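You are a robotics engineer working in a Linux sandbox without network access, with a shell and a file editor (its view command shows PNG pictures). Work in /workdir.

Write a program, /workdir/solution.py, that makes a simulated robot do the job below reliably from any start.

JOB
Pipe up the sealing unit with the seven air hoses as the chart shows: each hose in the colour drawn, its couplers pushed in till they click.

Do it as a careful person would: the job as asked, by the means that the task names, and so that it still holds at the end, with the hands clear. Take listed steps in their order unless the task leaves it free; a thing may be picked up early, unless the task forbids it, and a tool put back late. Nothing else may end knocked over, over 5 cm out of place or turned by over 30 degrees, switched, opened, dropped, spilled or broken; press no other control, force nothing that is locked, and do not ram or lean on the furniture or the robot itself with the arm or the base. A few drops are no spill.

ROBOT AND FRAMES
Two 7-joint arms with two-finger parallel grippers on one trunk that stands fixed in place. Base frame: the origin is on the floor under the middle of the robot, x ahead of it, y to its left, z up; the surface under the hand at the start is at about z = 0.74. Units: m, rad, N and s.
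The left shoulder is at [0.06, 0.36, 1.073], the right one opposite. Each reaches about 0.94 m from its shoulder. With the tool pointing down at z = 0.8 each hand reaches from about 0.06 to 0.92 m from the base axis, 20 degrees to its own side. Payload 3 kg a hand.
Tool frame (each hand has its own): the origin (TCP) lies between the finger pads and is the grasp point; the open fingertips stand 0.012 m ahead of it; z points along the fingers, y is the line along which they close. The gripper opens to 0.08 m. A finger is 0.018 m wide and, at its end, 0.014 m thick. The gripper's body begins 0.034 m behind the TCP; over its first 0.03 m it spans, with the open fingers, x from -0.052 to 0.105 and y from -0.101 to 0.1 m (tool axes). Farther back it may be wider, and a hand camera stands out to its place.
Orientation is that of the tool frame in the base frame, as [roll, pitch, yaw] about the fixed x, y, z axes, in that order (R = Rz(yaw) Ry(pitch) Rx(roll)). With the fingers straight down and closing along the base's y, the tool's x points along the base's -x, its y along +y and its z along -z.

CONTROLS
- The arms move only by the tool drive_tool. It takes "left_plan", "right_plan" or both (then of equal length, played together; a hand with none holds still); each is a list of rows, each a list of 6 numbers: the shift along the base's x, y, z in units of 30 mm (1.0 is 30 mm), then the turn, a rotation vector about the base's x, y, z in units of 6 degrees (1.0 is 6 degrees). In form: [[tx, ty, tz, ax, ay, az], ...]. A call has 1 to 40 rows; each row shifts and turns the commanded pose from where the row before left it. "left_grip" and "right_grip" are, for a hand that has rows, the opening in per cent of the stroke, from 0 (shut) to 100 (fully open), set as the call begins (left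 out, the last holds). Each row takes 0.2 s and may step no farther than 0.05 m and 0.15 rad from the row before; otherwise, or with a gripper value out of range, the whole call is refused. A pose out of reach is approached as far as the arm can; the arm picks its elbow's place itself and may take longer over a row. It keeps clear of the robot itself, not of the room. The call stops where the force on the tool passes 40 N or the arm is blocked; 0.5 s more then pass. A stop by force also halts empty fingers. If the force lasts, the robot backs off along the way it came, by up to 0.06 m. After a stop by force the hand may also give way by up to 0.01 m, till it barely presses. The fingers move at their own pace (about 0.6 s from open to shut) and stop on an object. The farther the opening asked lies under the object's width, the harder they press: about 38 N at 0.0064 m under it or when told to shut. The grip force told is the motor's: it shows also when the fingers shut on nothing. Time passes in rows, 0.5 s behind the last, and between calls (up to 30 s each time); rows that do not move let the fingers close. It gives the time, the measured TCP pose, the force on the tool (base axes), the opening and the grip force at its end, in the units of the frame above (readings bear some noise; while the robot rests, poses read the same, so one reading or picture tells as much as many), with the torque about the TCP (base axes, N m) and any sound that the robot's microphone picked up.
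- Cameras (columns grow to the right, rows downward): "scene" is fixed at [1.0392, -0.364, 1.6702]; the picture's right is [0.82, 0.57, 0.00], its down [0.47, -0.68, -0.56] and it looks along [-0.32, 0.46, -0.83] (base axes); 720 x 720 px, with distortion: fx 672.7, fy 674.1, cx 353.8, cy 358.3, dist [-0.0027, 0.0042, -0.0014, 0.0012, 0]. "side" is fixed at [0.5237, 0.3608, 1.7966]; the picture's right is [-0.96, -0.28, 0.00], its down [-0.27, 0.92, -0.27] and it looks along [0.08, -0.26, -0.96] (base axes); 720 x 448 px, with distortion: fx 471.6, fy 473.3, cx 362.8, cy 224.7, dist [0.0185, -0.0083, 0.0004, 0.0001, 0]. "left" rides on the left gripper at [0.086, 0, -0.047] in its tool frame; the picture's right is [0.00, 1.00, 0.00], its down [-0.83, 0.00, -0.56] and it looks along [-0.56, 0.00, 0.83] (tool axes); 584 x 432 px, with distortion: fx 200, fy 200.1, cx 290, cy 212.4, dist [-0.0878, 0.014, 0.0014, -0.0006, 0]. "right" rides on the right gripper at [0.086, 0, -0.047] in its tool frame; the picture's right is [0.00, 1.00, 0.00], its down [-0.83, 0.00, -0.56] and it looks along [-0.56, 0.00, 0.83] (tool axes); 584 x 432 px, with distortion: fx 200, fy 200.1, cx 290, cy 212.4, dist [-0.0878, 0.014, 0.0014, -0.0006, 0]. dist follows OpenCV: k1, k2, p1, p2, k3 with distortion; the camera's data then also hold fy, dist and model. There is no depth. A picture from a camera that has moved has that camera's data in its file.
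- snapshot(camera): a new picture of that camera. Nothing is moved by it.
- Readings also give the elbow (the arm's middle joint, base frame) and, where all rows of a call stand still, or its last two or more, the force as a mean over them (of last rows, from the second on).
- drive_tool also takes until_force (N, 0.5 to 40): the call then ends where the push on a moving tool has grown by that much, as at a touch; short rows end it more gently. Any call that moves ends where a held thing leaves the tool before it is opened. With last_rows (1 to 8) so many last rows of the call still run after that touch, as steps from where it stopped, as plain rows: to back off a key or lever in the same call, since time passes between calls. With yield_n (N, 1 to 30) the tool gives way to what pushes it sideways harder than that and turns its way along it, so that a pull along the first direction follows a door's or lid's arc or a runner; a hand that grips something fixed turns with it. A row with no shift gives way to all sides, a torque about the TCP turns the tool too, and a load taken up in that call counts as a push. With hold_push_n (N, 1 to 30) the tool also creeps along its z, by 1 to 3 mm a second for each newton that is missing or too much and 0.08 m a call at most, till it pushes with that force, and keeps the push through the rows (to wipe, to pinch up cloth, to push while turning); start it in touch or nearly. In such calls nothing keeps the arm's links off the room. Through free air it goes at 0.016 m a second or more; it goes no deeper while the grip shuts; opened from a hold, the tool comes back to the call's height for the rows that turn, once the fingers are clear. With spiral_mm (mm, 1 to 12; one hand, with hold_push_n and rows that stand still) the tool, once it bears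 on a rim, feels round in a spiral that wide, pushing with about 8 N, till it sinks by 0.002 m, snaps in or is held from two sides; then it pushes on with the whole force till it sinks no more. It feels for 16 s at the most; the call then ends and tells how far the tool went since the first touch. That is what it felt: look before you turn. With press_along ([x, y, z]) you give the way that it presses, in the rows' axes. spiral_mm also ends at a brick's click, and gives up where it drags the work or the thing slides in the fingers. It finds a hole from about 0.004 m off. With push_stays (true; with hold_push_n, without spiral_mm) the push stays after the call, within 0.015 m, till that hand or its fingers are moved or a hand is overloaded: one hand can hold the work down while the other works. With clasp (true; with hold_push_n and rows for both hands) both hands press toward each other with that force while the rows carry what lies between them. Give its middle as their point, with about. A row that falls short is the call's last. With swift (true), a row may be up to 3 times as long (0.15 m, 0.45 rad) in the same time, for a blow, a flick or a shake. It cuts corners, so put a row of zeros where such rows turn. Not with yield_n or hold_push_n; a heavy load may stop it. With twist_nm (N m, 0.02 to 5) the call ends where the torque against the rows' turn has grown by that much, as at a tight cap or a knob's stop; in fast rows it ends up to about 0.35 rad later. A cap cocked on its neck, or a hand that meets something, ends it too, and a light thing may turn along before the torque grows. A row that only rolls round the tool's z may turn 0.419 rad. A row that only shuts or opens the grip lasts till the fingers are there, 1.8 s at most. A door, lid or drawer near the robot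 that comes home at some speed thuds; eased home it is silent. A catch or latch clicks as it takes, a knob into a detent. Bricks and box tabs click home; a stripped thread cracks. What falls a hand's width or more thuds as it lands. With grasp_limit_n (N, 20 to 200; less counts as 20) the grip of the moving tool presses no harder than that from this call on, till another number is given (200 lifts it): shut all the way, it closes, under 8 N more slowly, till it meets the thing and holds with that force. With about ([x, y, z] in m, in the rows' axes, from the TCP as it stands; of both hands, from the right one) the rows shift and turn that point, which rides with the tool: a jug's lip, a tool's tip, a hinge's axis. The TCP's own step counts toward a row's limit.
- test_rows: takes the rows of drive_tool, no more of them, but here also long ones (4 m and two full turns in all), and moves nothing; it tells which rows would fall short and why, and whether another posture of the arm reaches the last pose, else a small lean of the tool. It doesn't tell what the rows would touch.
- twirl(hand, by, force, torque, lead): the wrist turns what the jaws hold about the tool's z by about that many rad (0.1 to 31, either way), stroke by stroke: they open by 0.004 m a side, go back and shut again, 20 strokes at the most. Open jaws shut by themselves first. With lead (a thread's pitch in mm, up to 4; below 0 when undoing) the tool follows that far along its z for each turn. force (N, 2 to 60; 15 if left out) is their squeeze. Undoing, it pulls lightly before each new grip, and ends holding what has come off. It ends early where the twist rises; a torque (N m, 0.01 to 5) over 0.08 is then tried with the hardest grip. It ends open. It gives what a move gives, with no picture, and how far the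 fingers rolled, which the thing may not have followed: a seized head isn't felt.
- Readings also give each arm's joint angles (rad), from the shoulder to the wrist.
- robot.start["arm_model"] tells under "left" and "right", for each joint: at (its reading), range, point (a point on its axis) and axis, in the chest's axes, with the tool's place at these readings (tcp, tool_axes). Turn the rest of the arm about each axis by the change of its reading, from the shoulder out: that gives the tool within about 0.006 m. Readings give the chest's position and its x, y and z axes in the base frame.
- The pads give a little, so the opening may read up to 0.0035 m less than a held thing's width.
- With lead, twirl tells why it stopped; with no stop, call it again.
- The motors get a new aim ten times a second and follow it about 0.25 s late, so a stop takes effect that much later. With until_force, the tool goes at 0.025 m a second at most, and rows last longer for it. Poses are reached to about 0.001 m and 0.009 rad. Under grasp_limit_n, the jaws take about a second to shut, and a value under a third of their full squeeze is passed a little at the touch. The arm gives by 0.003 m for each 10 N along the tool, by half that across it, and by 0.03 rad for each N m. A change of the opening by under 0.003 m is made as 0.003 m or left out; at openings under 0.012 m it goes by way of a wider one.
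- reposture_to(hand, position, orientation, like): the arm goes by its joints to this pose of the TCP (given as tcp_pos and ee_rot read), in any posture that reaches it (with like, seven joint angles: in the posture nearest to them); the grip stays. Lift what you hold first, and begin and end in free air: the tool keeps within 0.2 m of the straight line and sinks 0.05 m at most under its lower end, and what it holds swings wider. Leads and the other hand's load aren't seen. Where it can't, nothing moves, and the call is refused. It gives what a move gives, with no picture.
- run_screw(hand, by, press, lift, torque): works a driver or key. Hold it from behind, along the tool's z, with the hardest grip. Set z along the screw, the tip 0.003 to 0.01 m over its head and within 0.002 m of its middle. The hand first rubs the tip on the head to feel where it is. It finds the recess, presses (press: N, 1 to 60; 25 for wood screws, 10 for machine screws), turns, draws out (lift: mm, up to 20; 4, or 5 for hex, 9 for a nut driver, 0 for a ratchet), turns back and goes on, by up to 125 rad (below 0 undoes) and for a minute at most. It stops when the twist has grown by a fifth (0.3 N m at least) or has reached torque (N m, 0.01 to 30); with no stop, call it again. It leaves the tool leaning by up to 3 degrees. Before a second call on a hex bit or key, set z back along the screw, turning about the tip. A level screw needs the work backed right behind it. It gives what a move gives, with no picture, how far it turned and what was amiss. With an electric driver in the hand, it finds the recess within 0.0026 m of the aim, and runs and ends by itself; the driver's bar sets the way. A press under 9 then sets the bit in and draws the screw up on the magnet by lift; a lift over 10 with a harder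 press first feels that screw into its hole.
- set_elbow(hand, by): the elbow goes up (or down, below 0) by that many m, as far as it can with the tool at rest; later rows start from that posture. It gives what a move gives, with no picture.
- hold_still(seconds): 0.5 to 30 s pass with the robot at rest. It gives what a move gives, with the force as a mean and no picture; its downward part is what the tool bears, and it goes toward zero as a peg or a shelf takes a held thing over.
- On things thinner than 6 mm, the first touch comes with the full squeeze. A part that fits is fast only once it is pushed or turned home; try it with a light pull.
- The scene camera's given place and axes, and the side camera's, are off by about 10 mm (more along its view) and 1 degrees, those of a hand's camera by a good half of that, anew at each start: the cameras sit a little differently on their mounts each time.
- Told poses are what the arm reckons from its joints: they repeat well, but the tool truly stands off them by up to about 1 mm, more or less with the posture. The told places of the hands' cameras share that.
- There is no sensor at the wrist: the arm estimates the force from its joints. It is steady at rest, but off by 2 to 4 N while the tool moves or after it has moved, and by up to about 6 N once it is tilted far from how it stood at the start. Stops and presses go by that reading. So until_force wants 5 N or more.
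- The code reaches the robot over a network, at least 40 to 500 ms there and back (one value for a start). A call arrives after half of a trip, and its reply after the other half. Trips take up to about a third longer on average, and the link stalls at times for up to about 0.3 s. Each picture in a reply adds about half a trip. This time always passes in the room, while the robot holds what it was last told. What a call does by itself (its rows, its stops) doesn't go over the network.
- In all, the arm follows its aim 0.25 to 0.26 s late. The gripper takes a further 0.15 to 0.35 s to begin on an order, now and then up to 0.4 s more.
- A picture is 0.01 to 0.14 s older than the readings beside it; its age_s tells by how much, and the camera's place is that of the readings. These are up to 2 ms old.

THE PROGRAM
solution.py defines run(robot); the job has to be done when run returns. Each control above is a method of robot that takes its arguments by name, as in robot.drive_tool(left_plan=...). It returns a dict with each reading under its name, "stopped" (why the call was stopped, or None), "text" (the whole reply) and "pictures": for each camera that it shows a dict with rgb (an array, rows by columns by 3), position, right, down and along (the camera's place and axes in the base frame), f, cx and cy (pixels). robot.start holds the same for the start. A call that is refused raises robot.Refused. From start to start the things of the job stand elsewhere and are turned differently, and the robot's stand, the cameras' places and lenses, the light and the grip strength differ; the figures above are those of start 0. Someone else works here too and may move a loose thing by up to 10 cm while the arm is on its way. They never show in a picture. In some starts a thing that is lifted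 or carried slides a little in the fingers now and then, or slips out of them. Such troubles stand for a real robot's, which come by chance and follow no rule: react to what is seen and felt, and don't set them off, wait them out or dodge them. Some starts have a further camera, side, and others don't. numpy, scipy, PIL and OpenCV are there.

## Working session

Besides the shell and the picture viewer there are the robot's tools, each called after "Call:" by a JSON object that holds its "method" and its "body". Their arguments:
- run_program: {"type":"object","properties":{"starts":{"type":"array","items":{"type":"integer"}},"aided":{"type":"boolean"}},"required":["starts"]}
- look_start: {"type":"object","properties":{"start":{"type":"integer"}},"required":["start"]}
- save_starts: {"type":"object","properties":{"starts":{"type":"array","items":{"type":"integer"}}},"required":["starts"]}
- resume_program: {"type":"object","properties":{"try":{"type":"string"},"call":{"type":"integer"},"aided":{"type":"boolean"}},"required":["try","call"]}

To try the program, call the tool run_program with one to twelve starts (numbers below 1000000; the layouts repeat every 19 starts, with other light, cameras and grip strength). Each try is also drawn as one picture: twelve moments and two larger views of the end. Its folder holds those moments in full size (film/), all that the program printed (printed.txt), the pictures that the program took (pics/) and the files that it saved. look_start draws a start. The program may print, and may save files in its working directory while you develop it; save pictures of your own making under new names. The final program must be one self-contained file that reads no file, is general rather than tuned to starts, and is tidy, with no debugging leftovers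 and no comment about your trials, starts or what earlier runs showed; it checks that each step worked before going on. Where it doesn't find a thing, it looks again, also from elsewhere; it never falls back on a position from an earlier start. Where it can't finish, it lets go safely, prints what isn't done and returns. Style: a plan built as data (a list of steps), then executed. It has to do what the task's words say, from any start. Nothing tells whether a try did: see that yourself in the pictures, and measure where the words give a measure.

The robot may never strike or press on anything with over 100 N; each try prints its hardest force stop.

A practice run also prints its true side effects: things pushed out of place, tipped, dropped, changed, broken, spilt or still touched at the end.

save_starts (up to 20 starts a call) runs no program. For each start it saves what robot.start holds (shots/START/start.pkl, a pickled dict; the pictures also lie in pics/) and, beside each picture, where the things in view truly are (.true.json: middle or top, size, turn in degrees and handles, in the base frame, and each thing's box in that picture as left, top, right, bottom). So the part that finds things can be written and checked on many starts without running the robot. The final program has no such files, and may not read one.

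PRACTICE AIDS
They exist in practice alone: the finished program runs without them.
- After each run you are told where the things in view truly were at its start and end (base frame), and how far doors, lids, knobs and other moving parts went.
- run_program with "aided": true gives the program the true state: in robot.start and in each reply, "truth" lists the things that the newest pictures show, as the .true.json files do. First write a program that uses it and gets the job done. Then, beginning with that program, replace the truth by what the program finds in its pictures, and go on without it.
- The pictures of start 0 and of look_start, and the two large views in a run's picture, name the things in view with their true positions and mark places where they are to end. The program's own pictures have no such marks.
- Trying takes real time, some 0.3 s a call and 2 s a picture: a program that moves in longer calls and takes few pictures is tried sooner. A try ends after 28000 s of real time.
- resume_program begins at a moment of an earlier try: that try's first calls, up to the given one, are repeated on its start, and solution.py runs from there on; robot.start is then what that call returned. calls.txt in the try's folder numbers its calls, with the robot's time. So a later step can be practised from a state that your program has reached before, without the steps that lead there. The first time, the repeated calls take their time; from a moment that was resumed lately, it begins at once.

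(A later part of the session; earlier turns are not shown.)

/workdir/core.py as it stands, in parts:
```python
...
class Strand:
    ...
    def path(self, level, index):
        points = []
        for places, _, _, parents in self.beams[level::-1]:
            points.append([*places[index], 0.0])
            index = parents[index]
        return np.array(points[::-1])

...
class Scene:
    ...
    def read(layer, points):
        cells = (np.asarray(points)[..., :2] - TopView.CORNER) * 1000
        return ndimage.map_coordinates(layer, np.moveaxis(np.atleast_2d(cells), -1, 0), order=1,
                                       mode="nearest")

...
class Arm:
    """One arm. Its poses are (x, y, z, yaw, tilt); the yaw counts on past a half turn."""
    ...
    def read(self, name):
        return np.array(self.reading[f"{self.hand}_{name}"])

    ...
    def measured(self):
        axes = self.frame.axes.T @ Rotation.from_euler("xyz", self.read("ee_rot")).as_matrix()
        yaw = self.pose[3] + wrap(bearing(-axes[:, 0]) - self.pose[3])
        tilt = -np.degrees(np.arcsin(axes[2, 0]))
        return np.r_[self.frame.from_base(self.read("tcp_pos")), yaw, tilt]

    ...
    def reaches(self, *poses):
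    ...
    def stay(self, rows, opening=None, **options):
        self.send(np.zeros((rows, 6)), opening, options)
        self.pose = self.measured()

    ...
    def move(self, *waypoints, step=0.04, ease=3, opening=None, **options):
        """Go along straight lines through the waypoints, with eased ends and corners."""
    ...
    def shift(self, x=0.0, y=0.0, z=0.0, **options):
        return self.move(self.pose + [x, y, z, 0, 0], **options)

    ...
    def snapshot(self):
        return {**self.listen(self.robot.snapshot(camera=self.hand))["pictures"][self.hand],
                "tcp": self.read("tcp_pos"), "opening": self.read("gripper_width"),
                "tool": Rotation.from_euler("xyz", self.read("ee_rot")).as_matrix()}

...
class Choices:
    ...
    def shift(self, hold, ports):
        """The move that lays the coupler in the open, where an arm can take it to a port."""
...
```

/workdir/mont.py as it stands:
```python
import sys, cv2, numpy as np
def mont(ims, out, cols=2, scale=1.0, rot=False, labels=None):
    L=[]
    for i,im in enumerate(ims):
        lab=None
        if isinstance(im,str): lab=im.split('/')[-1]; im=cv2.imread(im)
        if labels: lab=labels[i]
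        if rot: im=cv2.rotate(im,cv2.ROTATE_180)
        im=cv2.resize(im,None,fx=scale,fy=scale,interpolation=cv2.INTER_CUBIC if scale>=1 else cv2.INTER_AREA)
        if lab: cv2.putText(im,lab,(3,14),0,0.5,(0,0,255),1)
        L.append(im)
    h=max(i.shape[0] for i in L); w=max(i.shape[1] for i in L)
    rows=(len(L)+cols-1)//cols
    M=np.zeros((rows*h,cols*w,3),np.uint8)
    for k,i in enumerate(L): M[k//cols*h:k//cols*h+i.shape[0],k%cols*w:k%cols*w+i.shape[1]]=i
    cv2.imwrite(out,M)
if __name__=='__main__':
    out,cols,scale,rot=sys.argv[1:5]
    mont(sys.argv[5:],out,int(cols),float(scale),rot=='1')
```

Call:
{"method": "run_program", "body": {"starts": [40,46,47,48,49,51,52,53,54,55,80,1000]}}

```text
start 40: the program ran to its end; ended at 1567 s after 587 calls; force stops 0; side effects: pressed on wallx+ with the arm or base; picture: runs/018_start40/film.png
truly, at the start (base frame, m): black air hose middle [0.371, 0.4, 0.743]; black coupler middle [0.394, 0.275, 0.747], turned 27.0 degrees; black coupler middle [0.436, 0.291, 0.747], turned -168.0 degrees; blue air hose middle [0.457, -0.242, 0.743]; blue coupler middle [0.505, -0.125, 0.747], turned 140.0 degrees; blue coupler middle [0.543, -0.149, 0.747], turned 82.0 degrees; black air hose middle [0.629, 0.291, 0.743]; black coupler middle [0.557, 0.19, 0.747], turned -28.0 degrees; black coupler middle [0.595, 0.167, 0.747], turned 142.0 degrees; blue air hose middle [0.471, 0.226, 0.743]; blue coupler middle [0.469, 0.096, 0.747], turned 179.0 degrees; blue coupler middle [0.511, 0.113, 0.747], turned -165.0 degrees; yellow air hose middle [0.485, -0.089, 0.743]; yellow coupler middle [0.499, 0.028, 0.747], turned 165.0 degrees; yellow coupler middle [0.544, 0.026, 0.747], turned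 160.0 degrees; black air hose middle [0.617, -0.272, 0.743]
truly, at the end (base frame, m): black air hose middle [0.537, 0.13, 0.77]; black coupler middle [0.648, 0.235, 0.782], turned -90.0 degrees; black coupler middle [0.647, 0.031, 0.782], turned 90.0 degrees; blue air hose middle [0.528, -0.122, 0.768]; blue coupler middle [0.648, -0.145, 0.782], turned -90.0 degrees; blue coupler middle [0.648, -0.09, 0.782], turned -103.0 degrees; black air hose middle [0.53, 0.121, 0.771]; black coupler middle [0.648, 0.145, 0.782], turned -90.0 degrees; black coupler middle [0.648, 0.09, 0.782], turned -92.0 degrees; blue air hose middle [0.567, 0.161, 0.758]; blue coupler middle [0.647, 0.18, 0.782], turned 78.0 degrees; blue coupler middle [0.647, 0.061, 0.782], turned -43.0 degrees; yellow air hose middle [0.544, -0.13, 0.78]; yellow coupler middle [0.648, -0.25, 0.782], turned -113.0 degrees; yellow coupler middle [0.647, -0.03, 0.782], turned 92.0 degrees; black air hose middle [0.53, -0.112, 0.767]
ide); the commanded pose is now the measured one
trying again: stopped in row 2 (left hand): the arm was blocked (forearm on something outside); the commanded pose is now the measured one
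trying again: stopped in row 6 (left hand): the arm was blocked; the commanded pose is now the measured one
trying again: stopped in row 6 (left hand): the arm was blocked; the commanded pose is now the measured one
trying again: stopped in row 7 (left hand): the arm was blocked (forearm on something outside); the commanded pose is now the measured one
trying again: stopped in row 6 (left hand): the arm was blocked; the commanded pose is now the measured one
trying again: stopped in row 3 (left hand): the arm was blocked (forearm on something outside); the commanded pose is now the measured one
trying again: stopped in row 4 (left hand): the arm was blocked (forearm on something outside); the commanded pose is now the measured one
trying again: stopped in row 3 (left hand): the arm was blocked (forearm on something outside); the commanded pose is now the measured one
black hose from 1 to B2: clicked into port B2
black hose from 1 to B2: clicked into port 1
trying again: stopped in row 6 (left hand): the arm was blocked (forearm on something outside); the commanded pose is now the measured one
trying again: stopped in row 2 (left hand): the arm was blocked (forearm on something outside); the commanded pose is now the measured one
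trying again: stopped in row 4 (left hand): the arm was blocked; the commanded pose is now the measured one
trying again: stopped in row 1 (left hand): the arm was blocked (forearm on something outside); the commanded pose is now the measured one
trying again: stopped in row 3 (left hand): the arm was blocked (forearm on something outside); the commanded pose is now the measured one
trying again: stopped in row 2 (left hand): the arm was blocked; the commanded pose is now the measured one
trying again: stopped in row 7 (left hand): the arm was blocked (forearm on something outside); the commanded pose is now the measured one
trying again: something lies under the fingers
trying again: no click at port 5
trying again: something lies under the fingers
trying again: no click at port T
yellow hose from 5 to T: clicked into port T
yellow hose from 5 to T: clicked into port 5
black hose from 3 to A2: clicked into port A2
black hose from 3 to A2: clicked into port 3
blue hose from 4 to A1: clicked into port 4
blue hose from 4 to A1: clicked into port A1

start 46: the program ran to its end; ended at 868 s after 325 calls; force stops 0; side effects: none; picture: runs/018_start46/film.png
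truly, at the start (base frame, m): black air hose middle [0.651, 0.207, 0.743]; black coupler middle [0.61, 0.104, 0.747], turned -33.0 degrees; black coupler middle [0.646, 0.077, 0.747], turned 133.0 degrees; blue air hose middle [0.587, -0.272, 0.747]; blue coupler middle [0.553, -0.153, 0.747], turned 17.0 degrees; blue coupler middle [0.598, -0.146, 0.747], turned -176.0 degrees; black air hose middle [0.741, 0.331, 0.743]; black coupler middle [0.672, 0.225, 0.747], turned -19.0 degrees; black coupler middle [0.713, 0.207, 0.747], turned 133.0 degrees; blue air hose middle [0.587, 0.292, 0.743]; blue coupler middle [0.567, 0.167, 0.747], turned 148.0 degrees; blue coupler middle [0.612, 0.168, 0.747], turned 150.0 degrees; yellow air hose middle [0.652, -0.103, 0.743]; yellow coupler middle [0.57, -0.006, 0.747], turned 157.0 degrees; yellow coupler middle [0.609, 0.016, 0.747], turned -175.0 degrees; black air hose middle [0.543, -0.397, 0.743]
truly, at the end (base frame, m): black air hose middle [0.64, 0.103, 0.768]; black coupler middle [0.748, 0.145, 0.782], turned -98.0 degrees; black coupler middle [0.747, 0.091, 0.783], turned 98.0 degrees; blue air hose middle [0.635, -0.123, 0.761]; blue coupler middle [0.748, -0.145, 0.782], turned -90.0 degrees; blue coupler middle [0.748, -0.09, 0.782], turned 91.0 degrees; black air hose middle [0.639, 0.139, 0.766]; black coupler middle [0.747, 0.235, 0.783], turned -92.0 degrees; black coupler middle [0.748, 0.031, 0.782], turned -67.0 degrees; blue air hose middle [0.63, 0.128, 0.765]; blue coupler middle [0.748, 0.18, 0.782], turned 98.0 degrees; blue coupler middle [0.748, 0.061, 0.782], turned -86.0 degrees; yellow air hose middle [0.638, -0.131, 0.772]; yellow coupler middle [0.748, -0.25, 0.782], turned 96.0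 degrees; yellow coupler middle [0.748, -0.03, 0.782], turned 89.0 degrees; black air hose middle [0.638, -0.126, 0.772]
black hose from 1 to B2: clicked into port B2
black hose from 1 to B2: clicked into port 1
blue hose from 2 to B1: clicked into port 2
blue hose from 2 to B1: clicked into port B1
blue hose from 7 to C1: clicked into port C1
blue hose from 7 to C1: clicked into port 7
black hose from 3 to A2: clicked into port 3
black hose from 3 to A2: clicked into port A2
black hose from 6 to C2: clicked into port 6
black hose from 6 to C2: clicked into port C2
blue hose from 4 to A1: clicked into port 4
blue hose from 4 to A1: clicked into port A1
yellow hose from 5 to T: clicked into port T
yellow hose from 5 to T: clicked into port 5

start 47: the program ran to its end; ended at 993 s after 344 calls; force stops 0; side effects: none; picture: runs/018_start47/film.png
truly, at the start (base frame, m): black air hose middle [0.522, 0.297, 0.745]; black coupler middle [0.463, 0.179, 0.747], turned -37.0 degrees; black coupler middle [0.486, 0.187, 0.747], turned -36.0 degrees; blue air hose middle [0.568, -0.245, 0.743]; blue coupler middle [0.567, -0.117, 0.747], turned 51.0 degrees; blue coupler middle [0.611, -0.128, 0.747], turned 165.0 degrees; black air hose middle [0.639, 0.332, 0.743]; black coupler middle [0.662, 0.207, 0.747], turned 26.0 degrees; black coupler middle [0.704, 0.223, 0.747], turned -180.0 degrees; blue air hose middle [0.525, 0.228, 0.743]; blue coupler middle [0.566, 0.107, 0.747], turned 165.0 degrees; blue coupler middle [0.604, 0.132, 0.747], turned -173.0 degrees; yellow air hose middle [0.497, -0.089, 0.743]; yellow coupler middle [0.497, 0.037, 0.747], turned 116.0 degrees; yellow coupler middle [0.541, 0.03, 0.747], turned 144.0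 degrees; black air hose middle [0.601, -0.365, 0.744]
truly, at the end (base frame, m): black air hose middle [0.636, 0.137, 0.763]; black coupler middle [0.748, 0.235, 0.782], turned -90.0 degrees; black coupler middle [0.747, 0.031, 0.783], turned 25.0 degrees; blue air hose middle [0.657, -0.155, 0.761]; blue coupler middle [0.748, -0.145, 0.782], turned 99.0 degrees; blue coupler middle [0.748, -0.091, 0.782], turned -114.0 degrees; black air hose middle [0.627, 0.121, 0.757]; black coupler middle [0.748, 0.09, 0.782], turned 81.0 degrees; black coupler middle [0.748, 0.145, 0.782], turned -90.0 degrees; blue air hose middle [0.635, 0.121, 0.771]; blue coupler middle [0.748, 0.18, 0.782], turned 79.0 degrees; blue coupler middle [0.748, 0.06, 0.782], turned 90.0 degrees; yellow air hose middle [0.639, -0.147, 0.77]; yellow coupler middle [0.748, -0.25, 0.782], turned -77.0 degrees; yellow coupler middle [0.747, -0.031, 0.782], turned -107.0 degrees; black air hose middle [0.631, -0.128, 0.768]
blue hose from 7 to C1: clicked into port 7
blue hose from 7 to C1: clicked into port C1
black hose from 6 to C2: clicked into port 6
black hose from 6 to C2: clicked into port C2
black hose from 1 to B2: clicked into port 1
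black hose from 1 to B2: clicked into port B2
yellow hose from 5 to T: clicked into port 5
yellow hose from 5 to T: clicked into port T
blue hose from 2 to B1: clicked into port B1
blue hose from 2 to B1: clicked into port 2
black hose from 3 to A2: clicked into port 3
black hose from 3 to A2: clicked into port A2
blue hose from 4 to A1: clicked into port 4
blue hose from 4 to A1: clicked into port A1

start 48: the program ran to its end; ended at 802 s after 302 calls; force stops 0; side effects: none; picture: runs/018_start48/film.png
truly, at the start (base frame, m): black air hose middle [0.446, 0.367, 0.742]; black coupler middle [0.477, 0.244, 0.747], turned -156.0 degrees; black coupler middle [0.518, 0.263, 0.747], turned -156.0 degrees; blue air hose middle [0.524, -0.322, 0.744]; blue coupler middle [0.468, -0.21, 0.747], turned 36.0 degrees; blue coupler middle [0.509, -0.196, 0.747], turned 10.0 degrees; black air hose middle [0.569, 0.247, 0.744]; black coupler middle [0.602, 0.124, 0.747], turned -158.0 degrees; black coupler middle [0.644, 0.144, 0.747], turned -157.0 degrees; blue air hose middle [0.554, 0.361, 0.743]; blue coupler middle [0.577, 0.237, 0.747], turned 33.0 degrees; blue coupler middle [0.619, 0.254, 0.747], turned -176.0 degrees; yellow air hose middle [0.549, -0.1, 0.743]; yellow coupler middle [0.604, 0.013, 0.747], turned 134.0 degrees; yellow coupler middle [0.642, -0.012, 0.747], turned 138.0 degrees; black air hose middle [0.56, -0.209, 0.743]
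truly, at the end (base frame, m): black air hose middle [0.638, 0.141, 0.765]; black coupler middle [0.748, 0.235, 0.782], turned -90.0 degrees; black coupler middle [0.747, 0.031, 0.782], turned -89.0 degrees; blue air hose middle [0.648, 0.138, 0.766]; blue coupler middle [0.748, 0.0, 0.782], turned -83.0 degrees; blue coupler middle [0.748, 0.27, 0.782], turned -70.0 degrees; black air hose middle [0.63, 0.124, 0.764]; black coupler middle [0.748, 0.145, 0.782], turned -88.0 degrees; black coupler middle [0.748, 0.091, 0.782], turned 88.0 degrees; blue air hose middle [0.63, 0.128, 0.765]; blue coupler middle [0.748, 0.18, 0.782], turned 90.0 degrees; blue coupler middle [0.748, 0.06, 0.782], turned -89.0 degrees; yellow air hose middle [0.651, -0.146, 0.761]; yellow coupler middle [0.748, -0.25, 0.782], turned -93.0 degrees; yellow coupler middle [0.747, -0.029, 0.782], turned 90.0 degrees; black air hose middle [0.63, -0.117, 0.774]
black hose from 1 to B2: clicked into port B2
black hose from 1 to B2: clicked into port 1
blue hose from 2 to B1: clicked into port 2
blue hose from 2 to B1: clicked into port B1
black hose from 3 to A2: clicked into port 3
black hose from 3 to A2: clicked into port A2
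blue hose from 7 to C1: clicked into port C1
blue hose from 7 to C1: clicked into port 7
blue hose from 4 to A1: clicked into port 4
blue hose from 4 to A1: clicked into port A1
yellow hose from 5 to T: clicked into port 5
yellow hose from 5 to T: clicked into port T
trying again: the hose does not lie as it seemed to
black hose from 6 to C2: clicked into port C2
black hose from 6 to C2: clicked into port 6

start 49: the program ran to its end; ended at 856 s after 315 calls; force stops 0; side effects: none; picture: runs/018_start49/film.png
truly, at the start (base frame, m): black air hose middle [0.547, 0.372, 0.744]; black coupler middle [0.493, 0.257, 0.747], turned -52.0 degrees; black coupler middle [0.536, 0.246, 0.747], turned 87.0 degrees; blue air hose middle [0.378, -0.354, 0.741]; blue coupler middle [0.42, -0.234, 0.747], turned -30.0 degrees; blue coupler middle [0.459, -0.257, 0.747], turned -29.0 degrees; black air hose middle [0.517, 0.199, 0.743]; black coupler middle [0.56, 0.08, 0.747], turned 38.0 degrees; black coupler middle [0.599, 0.103, 0.747], turned 69.0 degrees; blue air hose middle [0.489, 0.244, 0.745]; blue coupler middle [0.464, 0.117, 0.747], turned -5.0 degrees; blue coupler middle [0.507, 0.122, 0.747], turned -2.0 degrees; yellow air hose middle [0.438, -0.166, 0.743]; yellow coupler middle [0.422, -0.056, 0.747], turned 160.0 degrees; yellow coupler middle [0.467, -0.057, 0.747], turned 162.0 degrees; black air hose middle [0.592, -0.256, 0.743]
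truly, at the end (base frame, m): black air hose middle [0.587, 0.091, 0.773]; black coupler middle [0.697, 0.185, 0.783], turned -93.0 degrees; black coupler middle [0.698, -0.019, 0.782], turned 3.0 degrees; blue air hose middle [0.594, 0.087, 0.781]; blue coupler middle [0.698, -0.05, 0.782], turned -90.0 degrees; blue coupler middle [0.698, 0.22, 0.782], turned -90.0 degrees; black air hose middle [0.585, 0.073, 0.765]; black coupler middle [0.698, 0.095, 0.782], turned -108.0 degrees; black coupler middle [0.697, 0.04, 0.782], turned 89.0 degrees; blue air hose middle [0.604, 0.099, 0.78]; blue coupler middle [0.698, 0.13, 0.782], turned 81.0 degrees; blue coupler middle [0.697, 0.011, 0.782], turned 83.0 degrees; yellow air hose middle [0.602, -0.19, 0.76]; yellow coupler middle [0.698, -0.3, 0.782], turned -91.0 degrees; yellow coupler middle [0.697, -0.079, 0.783], turned 149.0 degrees; black air hose middle [0.582, -0.167, 0.77]
blue hose from 7 to C1: clicked into port 7
blue hose from 7 to C1: clicked into port C1
trying again: the hose does not lie as it seemed to
black hose from 1 to B2: clicked into port B2
black hose from 1 to B2: clicked into port 1
blue hose from 2 to B1: clicked into port 2
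blue hose from 2 to B1: clicked into port B1
black hose from 3 to A2: clicked into port 3
black hose from 3 to A2: clicked into port A2
blue hose from 4 to A1: clicked into port A1
blue hose from 4 to A1: clicked into port 4
yellow hose from 5 to T: clicked into port 5
yellow hose from 5 to T: clicked into port T
black hose from 6 to C2: clicked into port C2
black hose from 6 to C2: clicked into port 6

start 51: the program ran to its end; ended at 974 s after 351 calls; force stops 0; side effects: none; picture: runs/018_start51/film.png
truly, at the start (base frame, m): black air hose middle [0.594, 0.268, 0.743]; black coupler middle [0.561, 0.145, 0.747], turned 2.0 degrees; black coupler middle [0.606, 0.142, 0.747], turned 151.0 degrees; blue air hose middle [0.552, -0.363, 0.743]; blue coupler middle [0.492, -0.252, 0.747], turned -177.0 degrees; blue coupler middle [0.535, -0.238, 0.747], turned 139.0 degrees; black air hose middle [0.629, 0.419, 0.743]; black coupler middle [0.654, 0.295, 0.747], turned 28.0 degrees; black coupler middle [0.696, 0.311, 0.747], turned -167.0 degrees; blue air hose middle [0.731, 0.331, 0.746]; blue coupler middle [0.667, 0.23, 0.747], turned -24.0 degrees; blue coupler middle [0.705, 0.206, 0.747], turned 142.0 degrees; yellow air hose middle [0.53, 0.079, 0.743]; yellow coupler middle [0.475, 0.192, 0.747], turned 144.0 degrees; yellow coupler middle [0.518, 0.205, 0.747], turned 168.0 degrees; black air hose middle [0.577, -0.226, 0.743]
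truly, at the end (base frame, m): black air hose middle [0.633, 0.153, 0.756]; black coupler middle [0.748, 0.195, 0.782], turned -90.0 degrees; black coupler middle [0.748, 0.14, 0.782], turned -37.0 degrees; blue air hose middle [0.664, 0.184, 0.773]; blue coupler middle [0.748, 0.32, 0.782], turned -87.0 degrees; blue coupler middle [0.748, 0.05, 0.782], turned -117.0 degrees; black air hose middle [0.638, 0.181, 0.763]; black coupler middle [0.748, 0.285, 0.782], turned -87.0 degrees; black coupler middle [0.747, 0.081, 0.782], turned 89.0 degrees; blue air hose middle [0.643, 0.185, 0.767]; blue coupler middle [0.748, 0.23, 0.782], turned -90.0 degrees; blue coupler middle [0.747, 0.111, 0.782], turned 21.0 degrees; yellow air hose middle [0.638, -0.098, 0.773]; yellow coupler middle [0.748, -0.2, 0.782], turned -90.0 degrees; yellow coupler middle [0.747, 0.019, 0.782], turned -138.0 degrees; black air hose middle [0.64, -0.088, 0.769]
black hose from 1 to B2: clicked into port 1
black hose from 1 to B2: clicked into port B2
blue hose from 7 to C1: clicked into port 7
trying again: no click at port C1
blue hose from 7 to C1: clicked into port C1
black hose from 6 to C2: clicked into port 6
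black hose from 6 to C2: clicked into port C2
yellow hose from 5 to T: clicked into port 5
yellow hose from 5 to T: clicked into port T
blue hose from 2 to B1: clicked into port 2
blue hose from 2 to B1: clicked into port B1
black hose from 3 to A2: clicked into port A2
black hose from 3 to A2: clicked into port 3
blue hose from 4 to A1: clicked into port 4
blue hose from 4 to A1: clicked into port A1

start 52: the program ran to its end; ended at 829 s after 312 calls; force stops 0; side effects: none; picture: runs/018_start52/film.png
truly, at the start (base frame, m): black air hose middle [0.582, 0.267, 0.743]; black coupler middle [0.536, 0.152, 0.747], turned 3.0 degrees; black coupler middle [0.579, 0.137, 0.747], turned 156.0 degrees; blue air hose middle [0.498, -0.293, 0.743]; blue coupler middle [0.425, -0.19, 0.747], turned 176.0 degrees; blue coupler middle [0.465, -0.17, 0.747], turned 163.0 degrees; black air hose middle [0.678, 0.324, 0.743]; black coupler middle [0.626, 0.21, 0.747], turned -17.0 degrees; black coupler middle [0.668, 0.196, 0.747], turned 154.0 degrees; blue air hose middle [0.557, 0.388, 0.744]; blue coupler middle [0.542, 0.262, 0.747], turned -179.0 degrees; blue coupler middle [0.587, 0.265, 0.747], turned -20.0 degrees; yellow air hose middle [0.467, -0.092, 0.743]; yellow coupler middle [0.495, 0.021, 0.747], turned 160.0 degrees; yellow coupler middle [0.54, 0.015, 0.747], turned 153.0 degrees; black air hose middle [0.614, -0.338, 0.743]
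truly, at the end (base frame, m): black air hose middle [0.582, 0.179, 0.763]; black coupler middle [0.698, 0.195, 0.782], turned -90.0 degrees; black coupler middle [0.697, 0.14, 0.783], turned 49.0 degrees; blue air hose middle [0.598, 0.182, 0.778]; blue coupler middle [0.698, 0.05, 0.782], turned -86.0 degrees; blue coupler middle [0.698, 0.32, 0.782], turned 99.0 degrees; black air hose middle [0.589, 0.19, 0.77]; black coupler middle [0.698, 0.285, 0.782], turned -91.0 degrees; black coupler middle [0.698, 0.08, 0.782], turned 46.0 degrees; blue air hose middle [0.579, 0.18, 0.769]; blue coupler middle [0.698, 0.23, 0.782], turned 94.0 degrees; blue coupler middle [0.697, 0.111, 0.782], turned 74.0 degrees; yellow air hose middle [0.594, -0.085, 0.789]; yellow coupler middle [0.697, -0.2, 0.783], turned -118.0 degrees; yellow coupler middle [0.697, 0.02, 0.783], turned 73.0 degrees; black air hose middle [0.58, -0.082, 0.778]
blue hose from 7 to C1: clicked into port C1
blue hose from 7 to C1: clicked into port 7
black hose from 6 to C2: clicked into port 6
black hose from 6 to C2: clicked into port C2
yellow hose from 5 to T: clicked into port T
yellow hose from 5 to T: clicked into port 5
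black hose from 1 to B2: clicked into port 1
black hose from 1 to B2: clicked into port B2
blue hose from 2 to B1: clicked into port 2
blue hose from 2 to B1: clicked into port B1
black hose from 3 to A2: clicked into port 3
black hose from 3 to A2: clicked into port A2
blue hose from 4 to A1: clicked into port A1
blue hose from 4 to A1: clicked into port 4

start 53: the program ran to its end; ended at 897 s after 321 calls; force stops 1, the hardest at 40 N; side effects: none; picture: runs/018_start53/film.png
truly, at the start (base frame, m): black air hose middle [0.514, 0.289, 0.743]; black coupler middle [0.472, 0.17, 0.747], turned -4.0 degrees; black coupler middle [0.516, 0.162, 0.747], turned 150.0 degrees; blue air hose middle [0.486, -0.401, 0.743]; blue coupler middle [0.482, -0.275, 0.747], turned 166.0 degrees; blue coupler middle [0.526, -0.281, 0.747], turned 93.0 degrees; black air hose middle [0.697, 0.142, 0.744]; black coupler middle [0.626, 0.04, 0.747], turned -25.0 degrees; black coupler middle [0.665, 0.018, 0.747], turned 146.0 degrees; blue air hose middle [0.643, 0.101, 0.743]; blue coupler middle [0.572, -0.004, 0.747], turned 124.0 degrees; blue coupler middle [0.613, -0.022, 0.747], turned 127.0 degrees; yellow air hose middle [0.522, -0.194, 0.743]; yellow coupler middle [0.561, -0.099, 0.747], turned 168.0 degrees; yellow coupler middle [0.606, -0.099, 0.747], turned 150.0 degrees; black air hose middle [0.592, -0.293, 0.743]
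truly, at the end (base frame, m): black air hose middle [0.646, 0.045, 0.766]; black coupler middle [0.748, 0.135, 0.782], turned -90.0 degrees; black coupler middle [0.748, -0.069, 0.782], turned -65.0 degrees; blue air hose middle [0.628, -0.214, 0.771]; blue coupler middle [0.748, -0.245, 0.782], turned -90.0 degrees; blue coupler middle [0.747, -0.19, 0.783], turned 166.0 degrees; black air hose middle [0.649, -0.009, 0.765]; black coupler middle [0.748, 0.045, 0.782], turned -96.0 degrees; black coupler middle [0.748, -0.01, 0.783], turned 46.0 degrees; blue air hose middle [0.64, 0.04, 0.767]; blue coupler middle [0.748, 0.08, 0.782], turned -91.0 degrees; blue coupler middle [0.747, -0.039, 0.782], turned -87.0 degrees; yellow air hose middle [0.649, -0.243, 0.775]; yellow coupler middle [0.748, -0.35, 0.782], turned 105.0 degrees; yellow coupler middle [0.747, -0.13, 0.783], turned 65.0 degrees; black air hose middle [0.648, -0.232, 0.773]
black hose from 6 to C2: clicked into port 6
black hose from 6 to C2: clicked into port C2
trying again: the fingers closed to 8.4 mm
blue hose from 7 to C1: clicked into port 7
blue hose from 7 to C1: clicked into port C1
blue hose from 2 to B1: clicked into port 2
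blue hose from 2 to B1: clicked into port B1
black hose from 1 to B2: clicked into port B2
black hose from 1 to B2: clicked into port 1
black hose from 3 to A2: clicked into port 3
black hose from 3 to A2: clicked into port A2
yellow hose from 5 to T: clicked into port T
yellow hose from 5 to T: clicked into port 5
blue hose from 4 to A1: clicked into port 4
blue hose from 4 to A1: clicked into port A1

start 54: the program ran to its end; ended at 1209 s after 408 calls; force stops 0; side effects: none; picture: runs/018_start54/film.png
truly, at the start (base frame, m): black air hose middle [0.433, 0.284, 0.743]; black coupler middle [0.463, 0.198, 0.747], turned -13.0 degrees; black coupler middle [0.505, 0.185, 0.747], turned 153.0 degrees; blue air hose middle [0.478, -0.178, 0.743]; blue coupler middle [0.458, -0.061, 0.747], turned -172.0 degrees; blue coupler middle [0.501, -0.05, 0.747], turned 61.0 degrees; black air hose middle [0.607, 0.327, 0.743]; black coupler middle [0.566, 0.207, 0.747], turned -3.0 degrees; black coupler middle [0.61, 0.2, 0.747], turned 151.0 degrees; blue air hose middle [0.47, 0.423, 0.743]; blue coupler middle [0.441, 0.3, 0.747], turned 11.0 degrees; blue coupler middle [0.486, 0.298, 0.747], turned 151.0 degrees; yellow air hose middle [0.405, 0.033, 0.743]; yellow coupler middle [0.362, 0.152, 0.747], turned 123.0 degrees; yellow coupler middle [0.407, 0.16, 0.747], turned 152.0 degrees; black air hose middle [0.54, -0.169, 0.743]
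truly, at the end (base frame, m): black air hose middle [0.556, 0.11, 0.756]; black coupler middle [0.648, 0.141, 0.782], turned -87.0 degrees; black coupler middle [0.647, 0.196, 0.782], turned -81.0 degrees; blue air hose middle [0.529, -0.08, 0.759]; blue coupler middle [0.648, -0.095, 0.782], turned 90.0 degrees; blue coupler middle [0.647, -0.04, 0.782], turned 98.0 degrees; black air hose middle [0.55, 0.199, 0.767]; black coupler middle [0.647, 0.286, 0.782], turned -92.0 degrees; black coupler middle [0.647, 0.081, 0.782], turned -78.0 degrees; blue air hose middle [0.529, 0.169, 0.758]; blue coupler middle [0.648, 0.11, 0.782], turned -89.0 degrees; blue coupler middle [0.648, 0.23, 0.782], turned 92.0 degrees; yellow air hose middle [0.544, -0.077, 0.764]; yellow coupler middle [0.648, -0.2, 0.782], turned 84.0 degrees; yellow coupler middle [0.647, 0.021, 0.782], turned 87.0 degrees; black air hose middle [0.531, -0.078, 0.769]
blue hose from 7 to C1: clicked into port 7
blue hose from 7 to C1: clicked into port C1
black hose from 1 to B2: clicked into port B2
black hose from 1 to B2: clicked into port 1
trying again: something lies under the fingers
blue hose from 2 to B1: clicked into port 2
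blue hose from 2 to B1: clicked into port B1
yellow hose from 5 to T: clicked into port T
yellow hose from 5 to T: clicked into port 5
black hose from 3 to A2: clicked into port 3
black hose from 3 to A2: clicked into port A2
blue hose from 4 to A1: clicked into port 4
blue hose from 4 to A1: clicked into port A1
trying again: no hose of a wanted colour can be taken
black hose from 6 to C2: clicked into port 6
black hose from 6 to C2: clicked into port C2

start 55: the program ran to its end; ended at 909 s after 331 calls; force stops 0; side effects: none; picture: runs/018_start55/film.png
truly, at the start (base frame, m): black air hose middle [0.635, 0.253, 0.743]; black coupler middle [0.611, 0.13, 0.747], turned 2.0 degrees; black coupler middle [0.656, 0.13, 0.747], turned 164.0 degrees; blue air hose middle [0.632, -0.202, 0.743]; blue coupler middle [0.57, -0.092, 0.747], turned 162.0 degrees; blue coupler middle [0.613, -0.077, 0.747], turned -173.0 degrees; black air hose middle [0.627, 0.385, 0.743]; black coupler middle [0.652, 0.261, 0.747], turned 27.0 degrees; black coupler middle [0.693, 0.277, 0.747], turned 175.0 degrees; blue air hose middle [0.528, 0.354, 0.743]; blue coupler middle [0.539, 0.228, 0.747], turned 163.0 degrees; blue coupler middle [0.583, 0.24, 0.747], turned 162.0 degrees; yellow air hose middle [0.516, -0.056, 0.743]; yellow coupler middle [0.537, 0.069, 0.747], turned 107.0 degrees; yellow coupler middle [0.579, 0.054, 0.747], turned 135.0 degrees; black air hose middle [0.668, -0.181, 0.745]
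truly, at the end (base frame, m): black air hose middle [0.629, 0.171, 0.755]; black coupler middle [0.748, 0.141, 0.782], turned 87.0 degrees; black coupler middle [0.748, 0.195, 0.782], turned -91.0 degrees; blue air hose middle [0.632, -0.062, 0.76]; blue coupler middle [0.748, -0.095, 0.782], turned -90.0 degrees; blue coupler middle [0.748, -0.04, 0.782], turned -89.0 degrees; black air hose middle [0.634, 0.182, 0.759]; black coupler middle [0.748, 0.081, 0.782], turned -98.0 degrees; black coupler middle [0.747, 0.285, 0.782], turned 83.0 degrees; blue air hose middle [0.641, 0.188, 0.767]; blue coupler middle [0.748, 0.23, 0.782], turned -90.0 degrees; blue coupler middle [0.748, 0.11, 0.782], turned -89.0 degrees; yellow air hose middle [0.641, -0.08, 0.766]; yellow coupler middle [0.748, -0.2, 0.782], turned -92.0 degrees; yellow coupler middle [0.747, 0.021, 0.782], turned 84.0 degrees; black air hose middle [0.659, -0.059, 0.774]
black hose from 1 to B2: clicked into port 1
black hose from 1 to B2: clicked into port B2
blue hose from 2 to B1: clicked into port 2
blue hose from 2 to B1: clicked into port B1
black hose from 3 to A2: clicked into port 3
black hose from 3 to A2: clicked into port A2
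blue hose from 7 to C1: clicked into port 7
blue hose from 7 to C1: clicked into port C1
blue hose from 4 to A1: clicked into port 4
blue hose from 4 to A1: clicked into port A1
yellow hose from 5 to T: clicked into port T
yellow hose from 5 to T: clicked into port 5
black hose from 6 to C2: clicked into port C2
black hose from 6 to C2: clicked into port 6

start 80: the program ran to its end; ended at 1059 s after 393 calls; force stops 0; side effects: none; picture: runs/018_start80/film.png
truly, at the start (base frame, m): black air hose middle [0.369, 0.477, 0.744]; black coupler middle [0.387, 0.349, 0.747], turned -170.0 degrees; black coupler middle [0.428, 0.369, 0.747], turned -158.0 degrees; blue air hose middle [0.443, -0.218, 0.743]; blue coupler middle [0.39, -0.103, 0.747], turned 157.0 degrees; blue coupler middle [0.433, -0.091, 0.747], turned 164.0 degrees; black air hose middle [0.545, 0.44, 0.743]; black coupler middle [0.576, 0.317, 0.747], turned 30.0 degrees; black coupler middle [0.617, 0.335, 0.747], turned -176.0 degrees; blue air hose middle [0.44, 0.441, 0.743]; blue coupler middle [0.483, 0.323, 0.747], turned -164.0 degrees; blue coupler middle [0.522, 0.345, 0.747], turned -164.0 degrees; yellow air hose middle [0.455, 0.114, 0.743]; yellow coupler middle [0.367, 0.204, 0.747], turned 160.0 degrees; yellow coupler middle [0.404, 0.23, 0.747], turned -172.0 degrees; black air hose middle [0.496, -0.341, 0.744]
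truly, at the end (base frame, m): black air hose middle [0.536, 0.182, 0.764]; black coupler middle [0.648, 0.285, 0.782], turned 81.0 degrees; black coupler middle [0.647, 0.081, 0.782], turned 89.0 degrees; blue air hose middle [0.546, -0.091, 0.759]; blue coupler middle [0.648, -0.095, 0.783], turned 92.0 degrees; blue coupler middle [0.648, -0.04, 0.782], turned -98.0 degrees; black air hose middle [0.534, 0.16, 0.764]; black coupler middle [0.648, 0.195, 0.782], turned -91.0 degrees; black coupler middle [0.647, 0.141, 0.783], turned 91.0 degrees; blue air hose middle [0.534, 0.171, 0.772]; blue coupler middle [0.648, 0.23, 0.782], turned 91.0 degrees; blue coupler middle [0.648, 0.11, 0.782], turned 90.0 degrees; yellow air hose middle [0.542, -0.093, 0.767]; yellow coupler middle [0.647, -0.199, 0.783], turned -96.0 degrees; yellow coupler middle [0.647, 0.02, 0.782], turned -99.0 degrees; black air hose middle [0.532, -0.082, 0.768]
black hose from 1 to B2: clicked into port B2
black hose from 1 to B2: clicked into port 1
blue hose from 7 to C1: clicked into port 7
blue hose from 7 to C1: clicked into port C1
black hose from 6 to C2: clicked into port 6
black hose from 6 to C2: clicked into port C2
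trying again: something lies under the fingers
yellow hose from 5 to T: clicked into port 5
trying again: something lies under the fingers
trying again: something lies under the fingers
trying again: something lies under the fingers
trying again: something lies under the fingers
trying again: something lies under the fingers
trying again: something lies under the fingers
black hose from 3 to A2: clicked into port A2
black hose from 3 to A2: clicked into port 3
blue hose from 2 to B1: clicked into port B1
blue hose from 2 to B1: clicked into port 2
blue hose from 4 to A1: clicked into port 4
blue hose from 4 to A1: clicked into port A1
yellow hose from 5 to T: clicked into port T

start 1000: the program ran to its end; ended at 1358 s after 476 calls; force stops 0; side effects: none; picture: runs/018_start1000/film.png
truly, at the start (base frame, m): black air hose middle [0.451, 0.144, 0.743]; black coupler middle [0.457, 0.02, 0.747], turned 15.0 degrees; black coupler middle [0.501, 0.029, 0.747], turned -178.0 degrees; blue air hose middle [0.367, -0.4, 0.743]; blue coupler middle [0.368, -0.274, 0.747], turned 79.0 degrees; blue coupler middle [0.412, -0.282, 0.747], turned 120.0 degrees; black air hose middle [0.604, 0.26, 0.743]; black coupler middle [0.573, 0.137, 0.747], turned 2.0 degrees; black coupler middle [0.618, 0.134, 0.747], turned 155.0 degrees; blue air hose middle [0.38, 0.204, 0.743]; blue coupler middle [0.397, 0.079, 0.747], turned 165.0 degrees; blue coupler middle [0.44, 0.093, 0.747], turned 54.0 degrees; yellow air hose middle [0.437, -0.196, 0.743]; yellow coupler middle [0.473, -0.099, 0.747], turned 168.0 degrees; yellow coupler middle [0.518, -0.1, 0.747], turned 166.0 degrees; black air hose middle [0.462, -0.336, 0.743]
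truly, at the end (base frame, m): black air hose middle [0.538, 0.041, 0.766]; black coupler middle [0.647, 0.045, 0.783], turned -106.0 degrees; black coupler middle [0.647, -0.009, 0.782], turned -85.0 degrees; blue air hose middle [0.529, -0.206, 0.77]; blue coupler middle [0.647, -0.245, 0.783], turned -89.0 degrees; blue coupler middle [0.648, -0.19, 0.782], turned -73.0 degrees; black air hose middle [0.536, 0.039, 0.772]; black coupler middle [0.648, 0.135, 0.782], turned -90.0 degrees; black coupler middle [0.647, -0.069, 0.782], turned -78.0 degrees; blue air hose middle [0.548, 0.036, 0.777]; blue coupler middle [0.647, 0.169, 0.782], turned 118.0 degrees; blue coupler middle [0.648, -0.1, 0.782], turned 109.0 degrees; yellow air hose middle [0.551, -0.242, 0.776]; yellow coupler middle [0.648, -0.35, 0.782], turned -90.0 degrees; yellow coupler middle [0.647, -0.131, 0.782], turned -86.0 degrees; black air hose middle [0.536, -0.229, 0.766]
black hose from 1 to B2: clicked into port 1
black hose from 1 to B2: clicked into port B2
trying again: stopped in row 12 (left hand): the arm was blocked (forearm on something outside); the commanded pose is now the measured one
black hose from 6 to C2: clicked into port 6
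black hose from 6 to C2: clicked into port C2
blue hose from 7 to C1: clicked into port 7
blue hose from 7 to C1: clicked into port C1
black hose from 3 to A2: clicked into port 3
black hose from 3 to A2: clicked into port A2
yellow hose from 5 to T: clicked into port T
trying again: no click at port 5
trying again: no click at port 5
trying again: no click at port 5
yellow hose from 5 to T: clicked into port 5
blue hose from 2 to B1: clicked into port B1
blue hose from 2 to B1: clicked into port 2
trying again: stopped in row 11 (left hand): the arm was blocked (forearm on something outside); the commanded pose is now the measured one
blue hose from 4 to A1: clicked into port 4
blue hose from 4 to A1: clicked into port A1
```

```bash
cd /workdir; cp core.py v018.txt; ls runs/018_start40 runs/018_start40/film; head -8 runs/018_start40/printed.txt | cut -c1-200; grep -c . runs/018_start40/printed.txt; head -5 runs/018_start40/calls.txt | cut -c1-300; grep -n -i "block" runs/018_start40/calls.txt | head -40 | cut -c1-250
```

```text
runs/018_start40:
calls.txt
film
film.png
pics
printed.txt
solution.py

runs/018_start40/film:
00_0s.png
01_65s.png
02_115s.png
03_165s.png
04_243s.png
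05_356s.png
06_507s.png
07_716s.png
08_992s.png
09_1159s.png
10_1357s.png
11_1567s.png
blue hose from 7 to C1: clicked into port 7
blue hose from 7 to C1: clicked into port C1
black hose from 6 to C2: clicked into port C2
black hose from 6 to C2: clicked into port 6
blue hose from 2 to B1: clicked into port 2
blue hose from 2 to B1: clicked into port B1
trying again: stopped in row 5 (left hand): the arm was blocked; the commanded pose is now the measured one
trying again: stopped in row 5 (left hand): the arm was blocked; the commanded pose is now the measured one
36
1 2.1 s drive_tool
2 3.6 s drive_tool
3 3.7 s snapshot
4 5.3 s drive_tool
5 5.3 s snapshot
```

View /workdir/runs/018_start40/film.png

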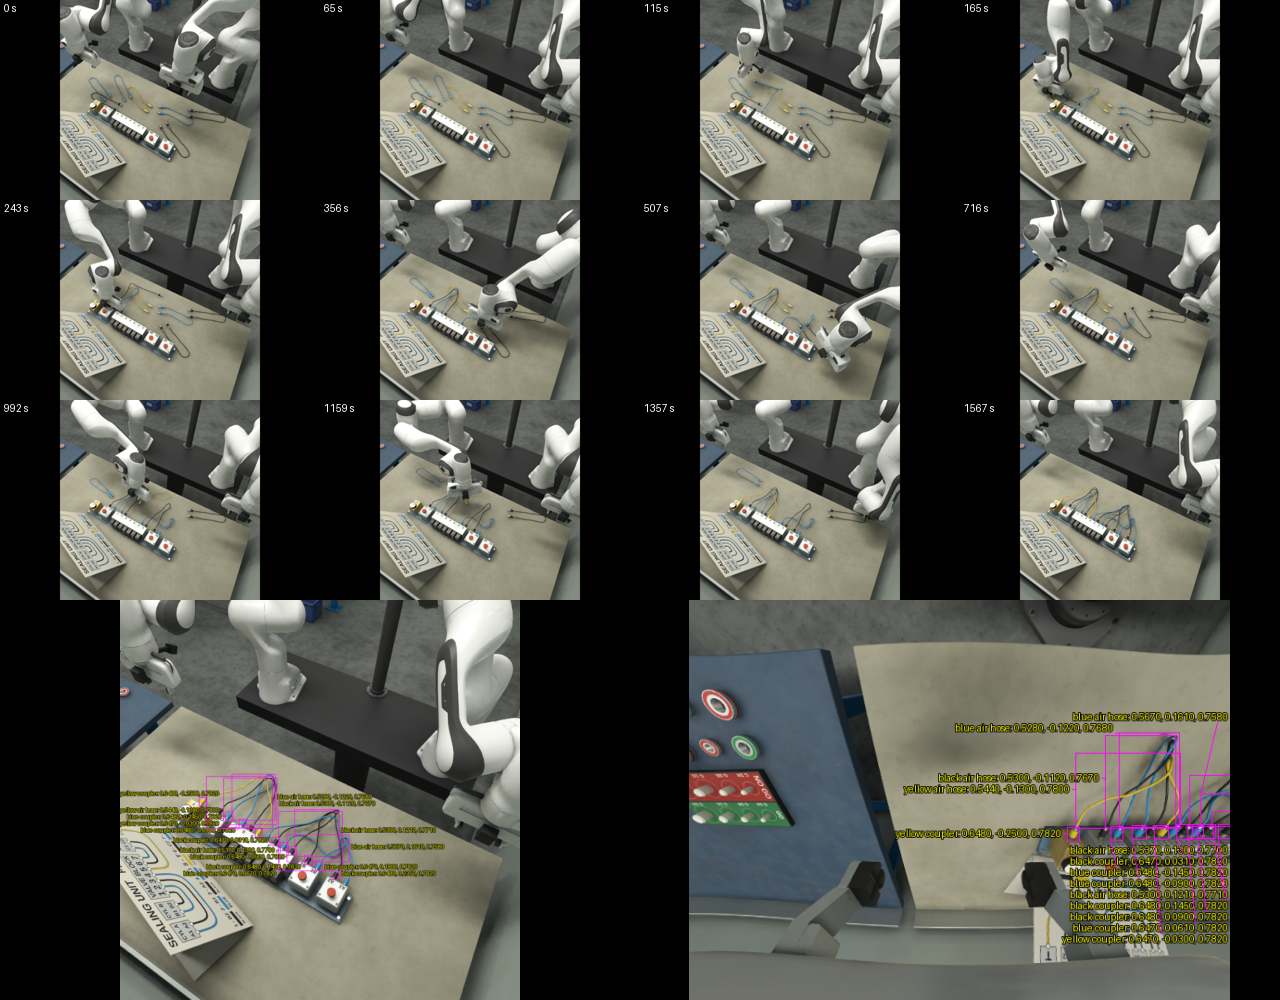

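```bash
cd /workdir; awk '$2>300 && $2<470' runs/018_start40/calls.txt | awk '{printf "%s:%s%s ", $1,$2,substr($4,1,1)}'; echo; grep -v -E "drive_tool$|snapshot$" runs/018_start40/calls.txt | head -5; python3 mont.py v/a.jpg 2 1.0 0 runs/018_start40/film/05_356s.png runs/018_start40/film/06_507s.png; python3 - <<'EOF'
import pickle,numpy as np
np.set_printoptions(precision=4,suppress=True)
s=pickle.load(open('shots/0/start.pkl','rb'))
print([k for k in s]); 
for k,v in s['arm_model']['left'].items(): print(k,np.array(v))
EOF
```

```text
116:302.0d 117:304.6d 118:305.7d 119:309.0d 120:313.4d 121:317.3d 122:320.8d 123:325.5d 124:327.1d 125:327.8d 126:332.2d 127:333.4d 128:334.7d 129:337.0d 130:337.0s 131:344.8d 132:344.8s 133:347.4d 134:349.9d 135:351.1d 136:355.8d 137:357.3d 138:361.6d 139:362.6d 140:363.9d 141:365.9d 142:365.9s 143:368.3d 144:368.4s 145:371.6d 146:373.3d 147:373.4s 148:388.6d 149:391.5d 150:391.6s 151:400.3d 152:401.5d 153:404.4d 154:404.5s 155:406.9d 156:406.9s 157:409.9d 158:412.0d 159:412.1s 160:425.6d 161:427.8d 162:429.8d 163:429.8s 164:432.2d 165:432.3s 166:435.8d 167:437.3d 168:437.4s 169:450.5d 170:452.9d 171:454.6d 172:454.7s 173:457.1d 174:457.1s 175:460.2d 176:461.9d 177:462.0s 
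['stopped', 'text', 't', 'left_tcp_pos', 'left_ee_rot', 'left_ft_force', 'left_ft_torque', 'left_gripper_width', 'left_grip_force', 'left_joint angles', 'left_elbow', 'right_tcp_pos', 'right_ee_rot', 'right_ft_force', 'right_ft_torque', 'right_gripper_width', 'right_grip_force', 'right_joint angles', 'right_elbow', 'chest position', 'chest axes', 'pictures', 'arm_model']
at [ 0.1098 -0.1836  0.0946  2.3342  0.0213  0.9913  0.192 ]
range [[-2.8623  2.8623]
 [-1.7279  1.7279]
 [-2.8623  2.8623]
 [ 0.1047  3.0369]
 [-2.8623  2.8623]
 [-0.576   3.1241]
 [-3.6477  2.0769]]
point [[0.06   0.36   0.    ]
 [0.06   0.36   0.    ]
 [0.0026 0.3663 0.3107]
 [0.0821 0.3497 0.3257]
 [0.4414 0.2784 0.1841]
 [0.4414 0.2784 0.1841]
 [0.5277 0.2616 0.077 ]]
axis [[ 0.      0.     -1.    ]
 [ 0.1095  0.994   0.    ]
 [ 0.1815 -0.02   -0.9832]
 [ 0.2013  0.9794  0.0172]
 [-0.821   0.1591  0.5484]
 [ 0.1899  0.9818 -0.0005]
 [ 0.001   0.0003  1.    ]]
slides [False False False False False False False]
tcp [ 0.5276  0.2616 -0.023 ]
tool_axes [[-1.     -0.001   0.001 ]
 [-0.001   1.     -0.0003]
 [-0.001  -0.0003 -1.    ]]
```

View /workdir/v/a.jpg

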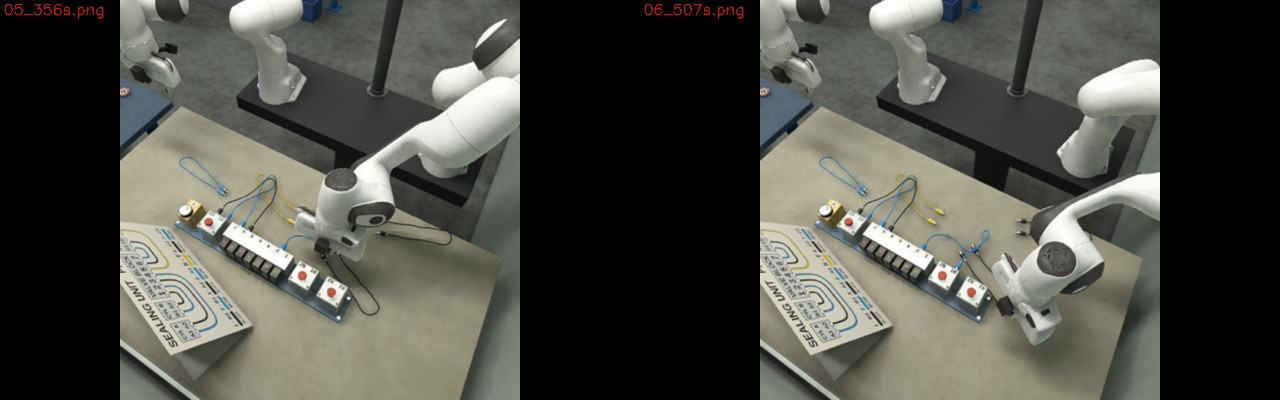

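```bash
cd /workdir; cat > solution.py <<'EOF'
import sys; sys.path.insert(0,'/workdir')
import core, numpy as np
np.set_printoptions(precision=3,suppress=True,linewidth=200)
def run(robot):
    out=open('out.txt','w',buffering=1)
    a=core.Arm(robot,'left',set())
    def L(tag,s=None): print(tag,a.measured().round(2),'E',a.read('elbow'),'q',np.degrees(a.read('joint angles')).round(),a.reading['t'],s or '',file=out)
    for pos in ([0.55,0.2,0.125],[0.45,0.05,0.125],[0.62,0.36,0.125]):
        L('go',a.move([*pos,0,10]))
        for yaw in (-60,-90,-120,-140,-160,-180,-200):
            if not a.reaches([*pos,yaw,10]) or a.read('elbow')[1]>0.52: break
            L(' y',a.move([*pos,yaw,10]))
        a.stay(10); L(' stay')
        try: a.reading=robot.set_elbow(hand='left',by=0.2); L(' up',a.reading['stopped']); print(a.reading['text'][-300:],file=out)
        except robot.Refused as e: L(' up',str(e))
        L(' dn',a.shift(z=-0.06)); L(' up',a.shift(z=0.06))
        for yaw in (-100,0,40,70,90):
            if a.reaches([*pos,yaw,10]): L(' y',a.move([*pos,yaw,10]))
    a.move([0.5,0.42,0.3,60,5]); a.snapshot()
    a.move([0.4,0.42,0.2,90,15]); a.snapshot()
EOF
```

```text
(no output)
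```

Call:
{"method": "run_program", "body": {"starts": [40], "aided": true}}

```text
start 40: the program ran to its end; ended at 108 s after 54 calls; force stops 0; side effects: none; picture: runs/019_start40/film.png
truly, at the start (base frame, m): black air hose middle [0.371, 0.4, 0.743]; black coupler middle [0.394, 0.275, 0.747], turned 27.0 degrees; black coupler middle [0.436, 0.291, 0.747], turned -168.0 degrees; blue air hose middle [0.457, -0.242, 0.743]; blue coupler middle [0.505, -0.125, 0.747], turned 140.0 degrees; blue coupler middle [0.543, -0.149, 0.747], turned 82.0 degrees; black air hose middle [0.629, 0.291, 0.743]; black coupler middle [0.557, 0.19, 0.747], turned -28.0 degrees; black coupler middle [0.595, 0.167, 0.747], turned 142.0 degrees; blue air hose middle [0.471, 0.226, 0.743]; blue coupler middle [0.469, 0.096, 0.747], turned 179.0 degrees; blue coupler middle [0.511, 0.113, 0.747], turned -165.0 degrees; yellow air hose middle [0.485, -0.089, 0.743]; yellow coupler middle [0.499, 0.028, 0.747], turned 165.0 degrees; yellow coupler middle [0.544, 0.026, 0.747], turned 160.0 degrees; black air hose middle [0.617, -0.272, 0.743]
truly, at the end (base frame, m): black air hose middle [0.371, 0.4, 0.743]; black coupler middle [0.394, 0.275, 0.747], turned 27.0 degrees; black coupler middle [0.436, 0.291, 0.747], turned -168.0 degrees; blue air hose middle [0.457, -0.242, 0.743]; blue coupler middle [0.505, -0.125, 0.747], turned 140.0 degrees; blue coupler middle [0.543, -0.149, 0.747], turned 82.0 degrees; black air hose middle [0.629, 0.291, 0.743]; black coupler middle [0.557, 0.19, 0.747], turned -28.0 degrees; black coupler middle [0.595, 0.167, 0.747], turned 142.0 degrees; blue air hose middle [0.471, 0.226, 0.743]; blue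 coupler middle [0.469, 0.096, 0.747], turned 179.0 degrees; blue coupler middle [0.511, 0.113, 0.747], turned -165.0 degrees; yellow air hose middle [0.485, -0.089, 0.743]; yellow coupler middle [0.499, 0.028, 0.747], turned 165.0 degrees; yellow coupler middle [0.544, 0.026, 0.747], turned 160.0 degrees; black air hose middle [0.617, -0.272, 0.743]
```

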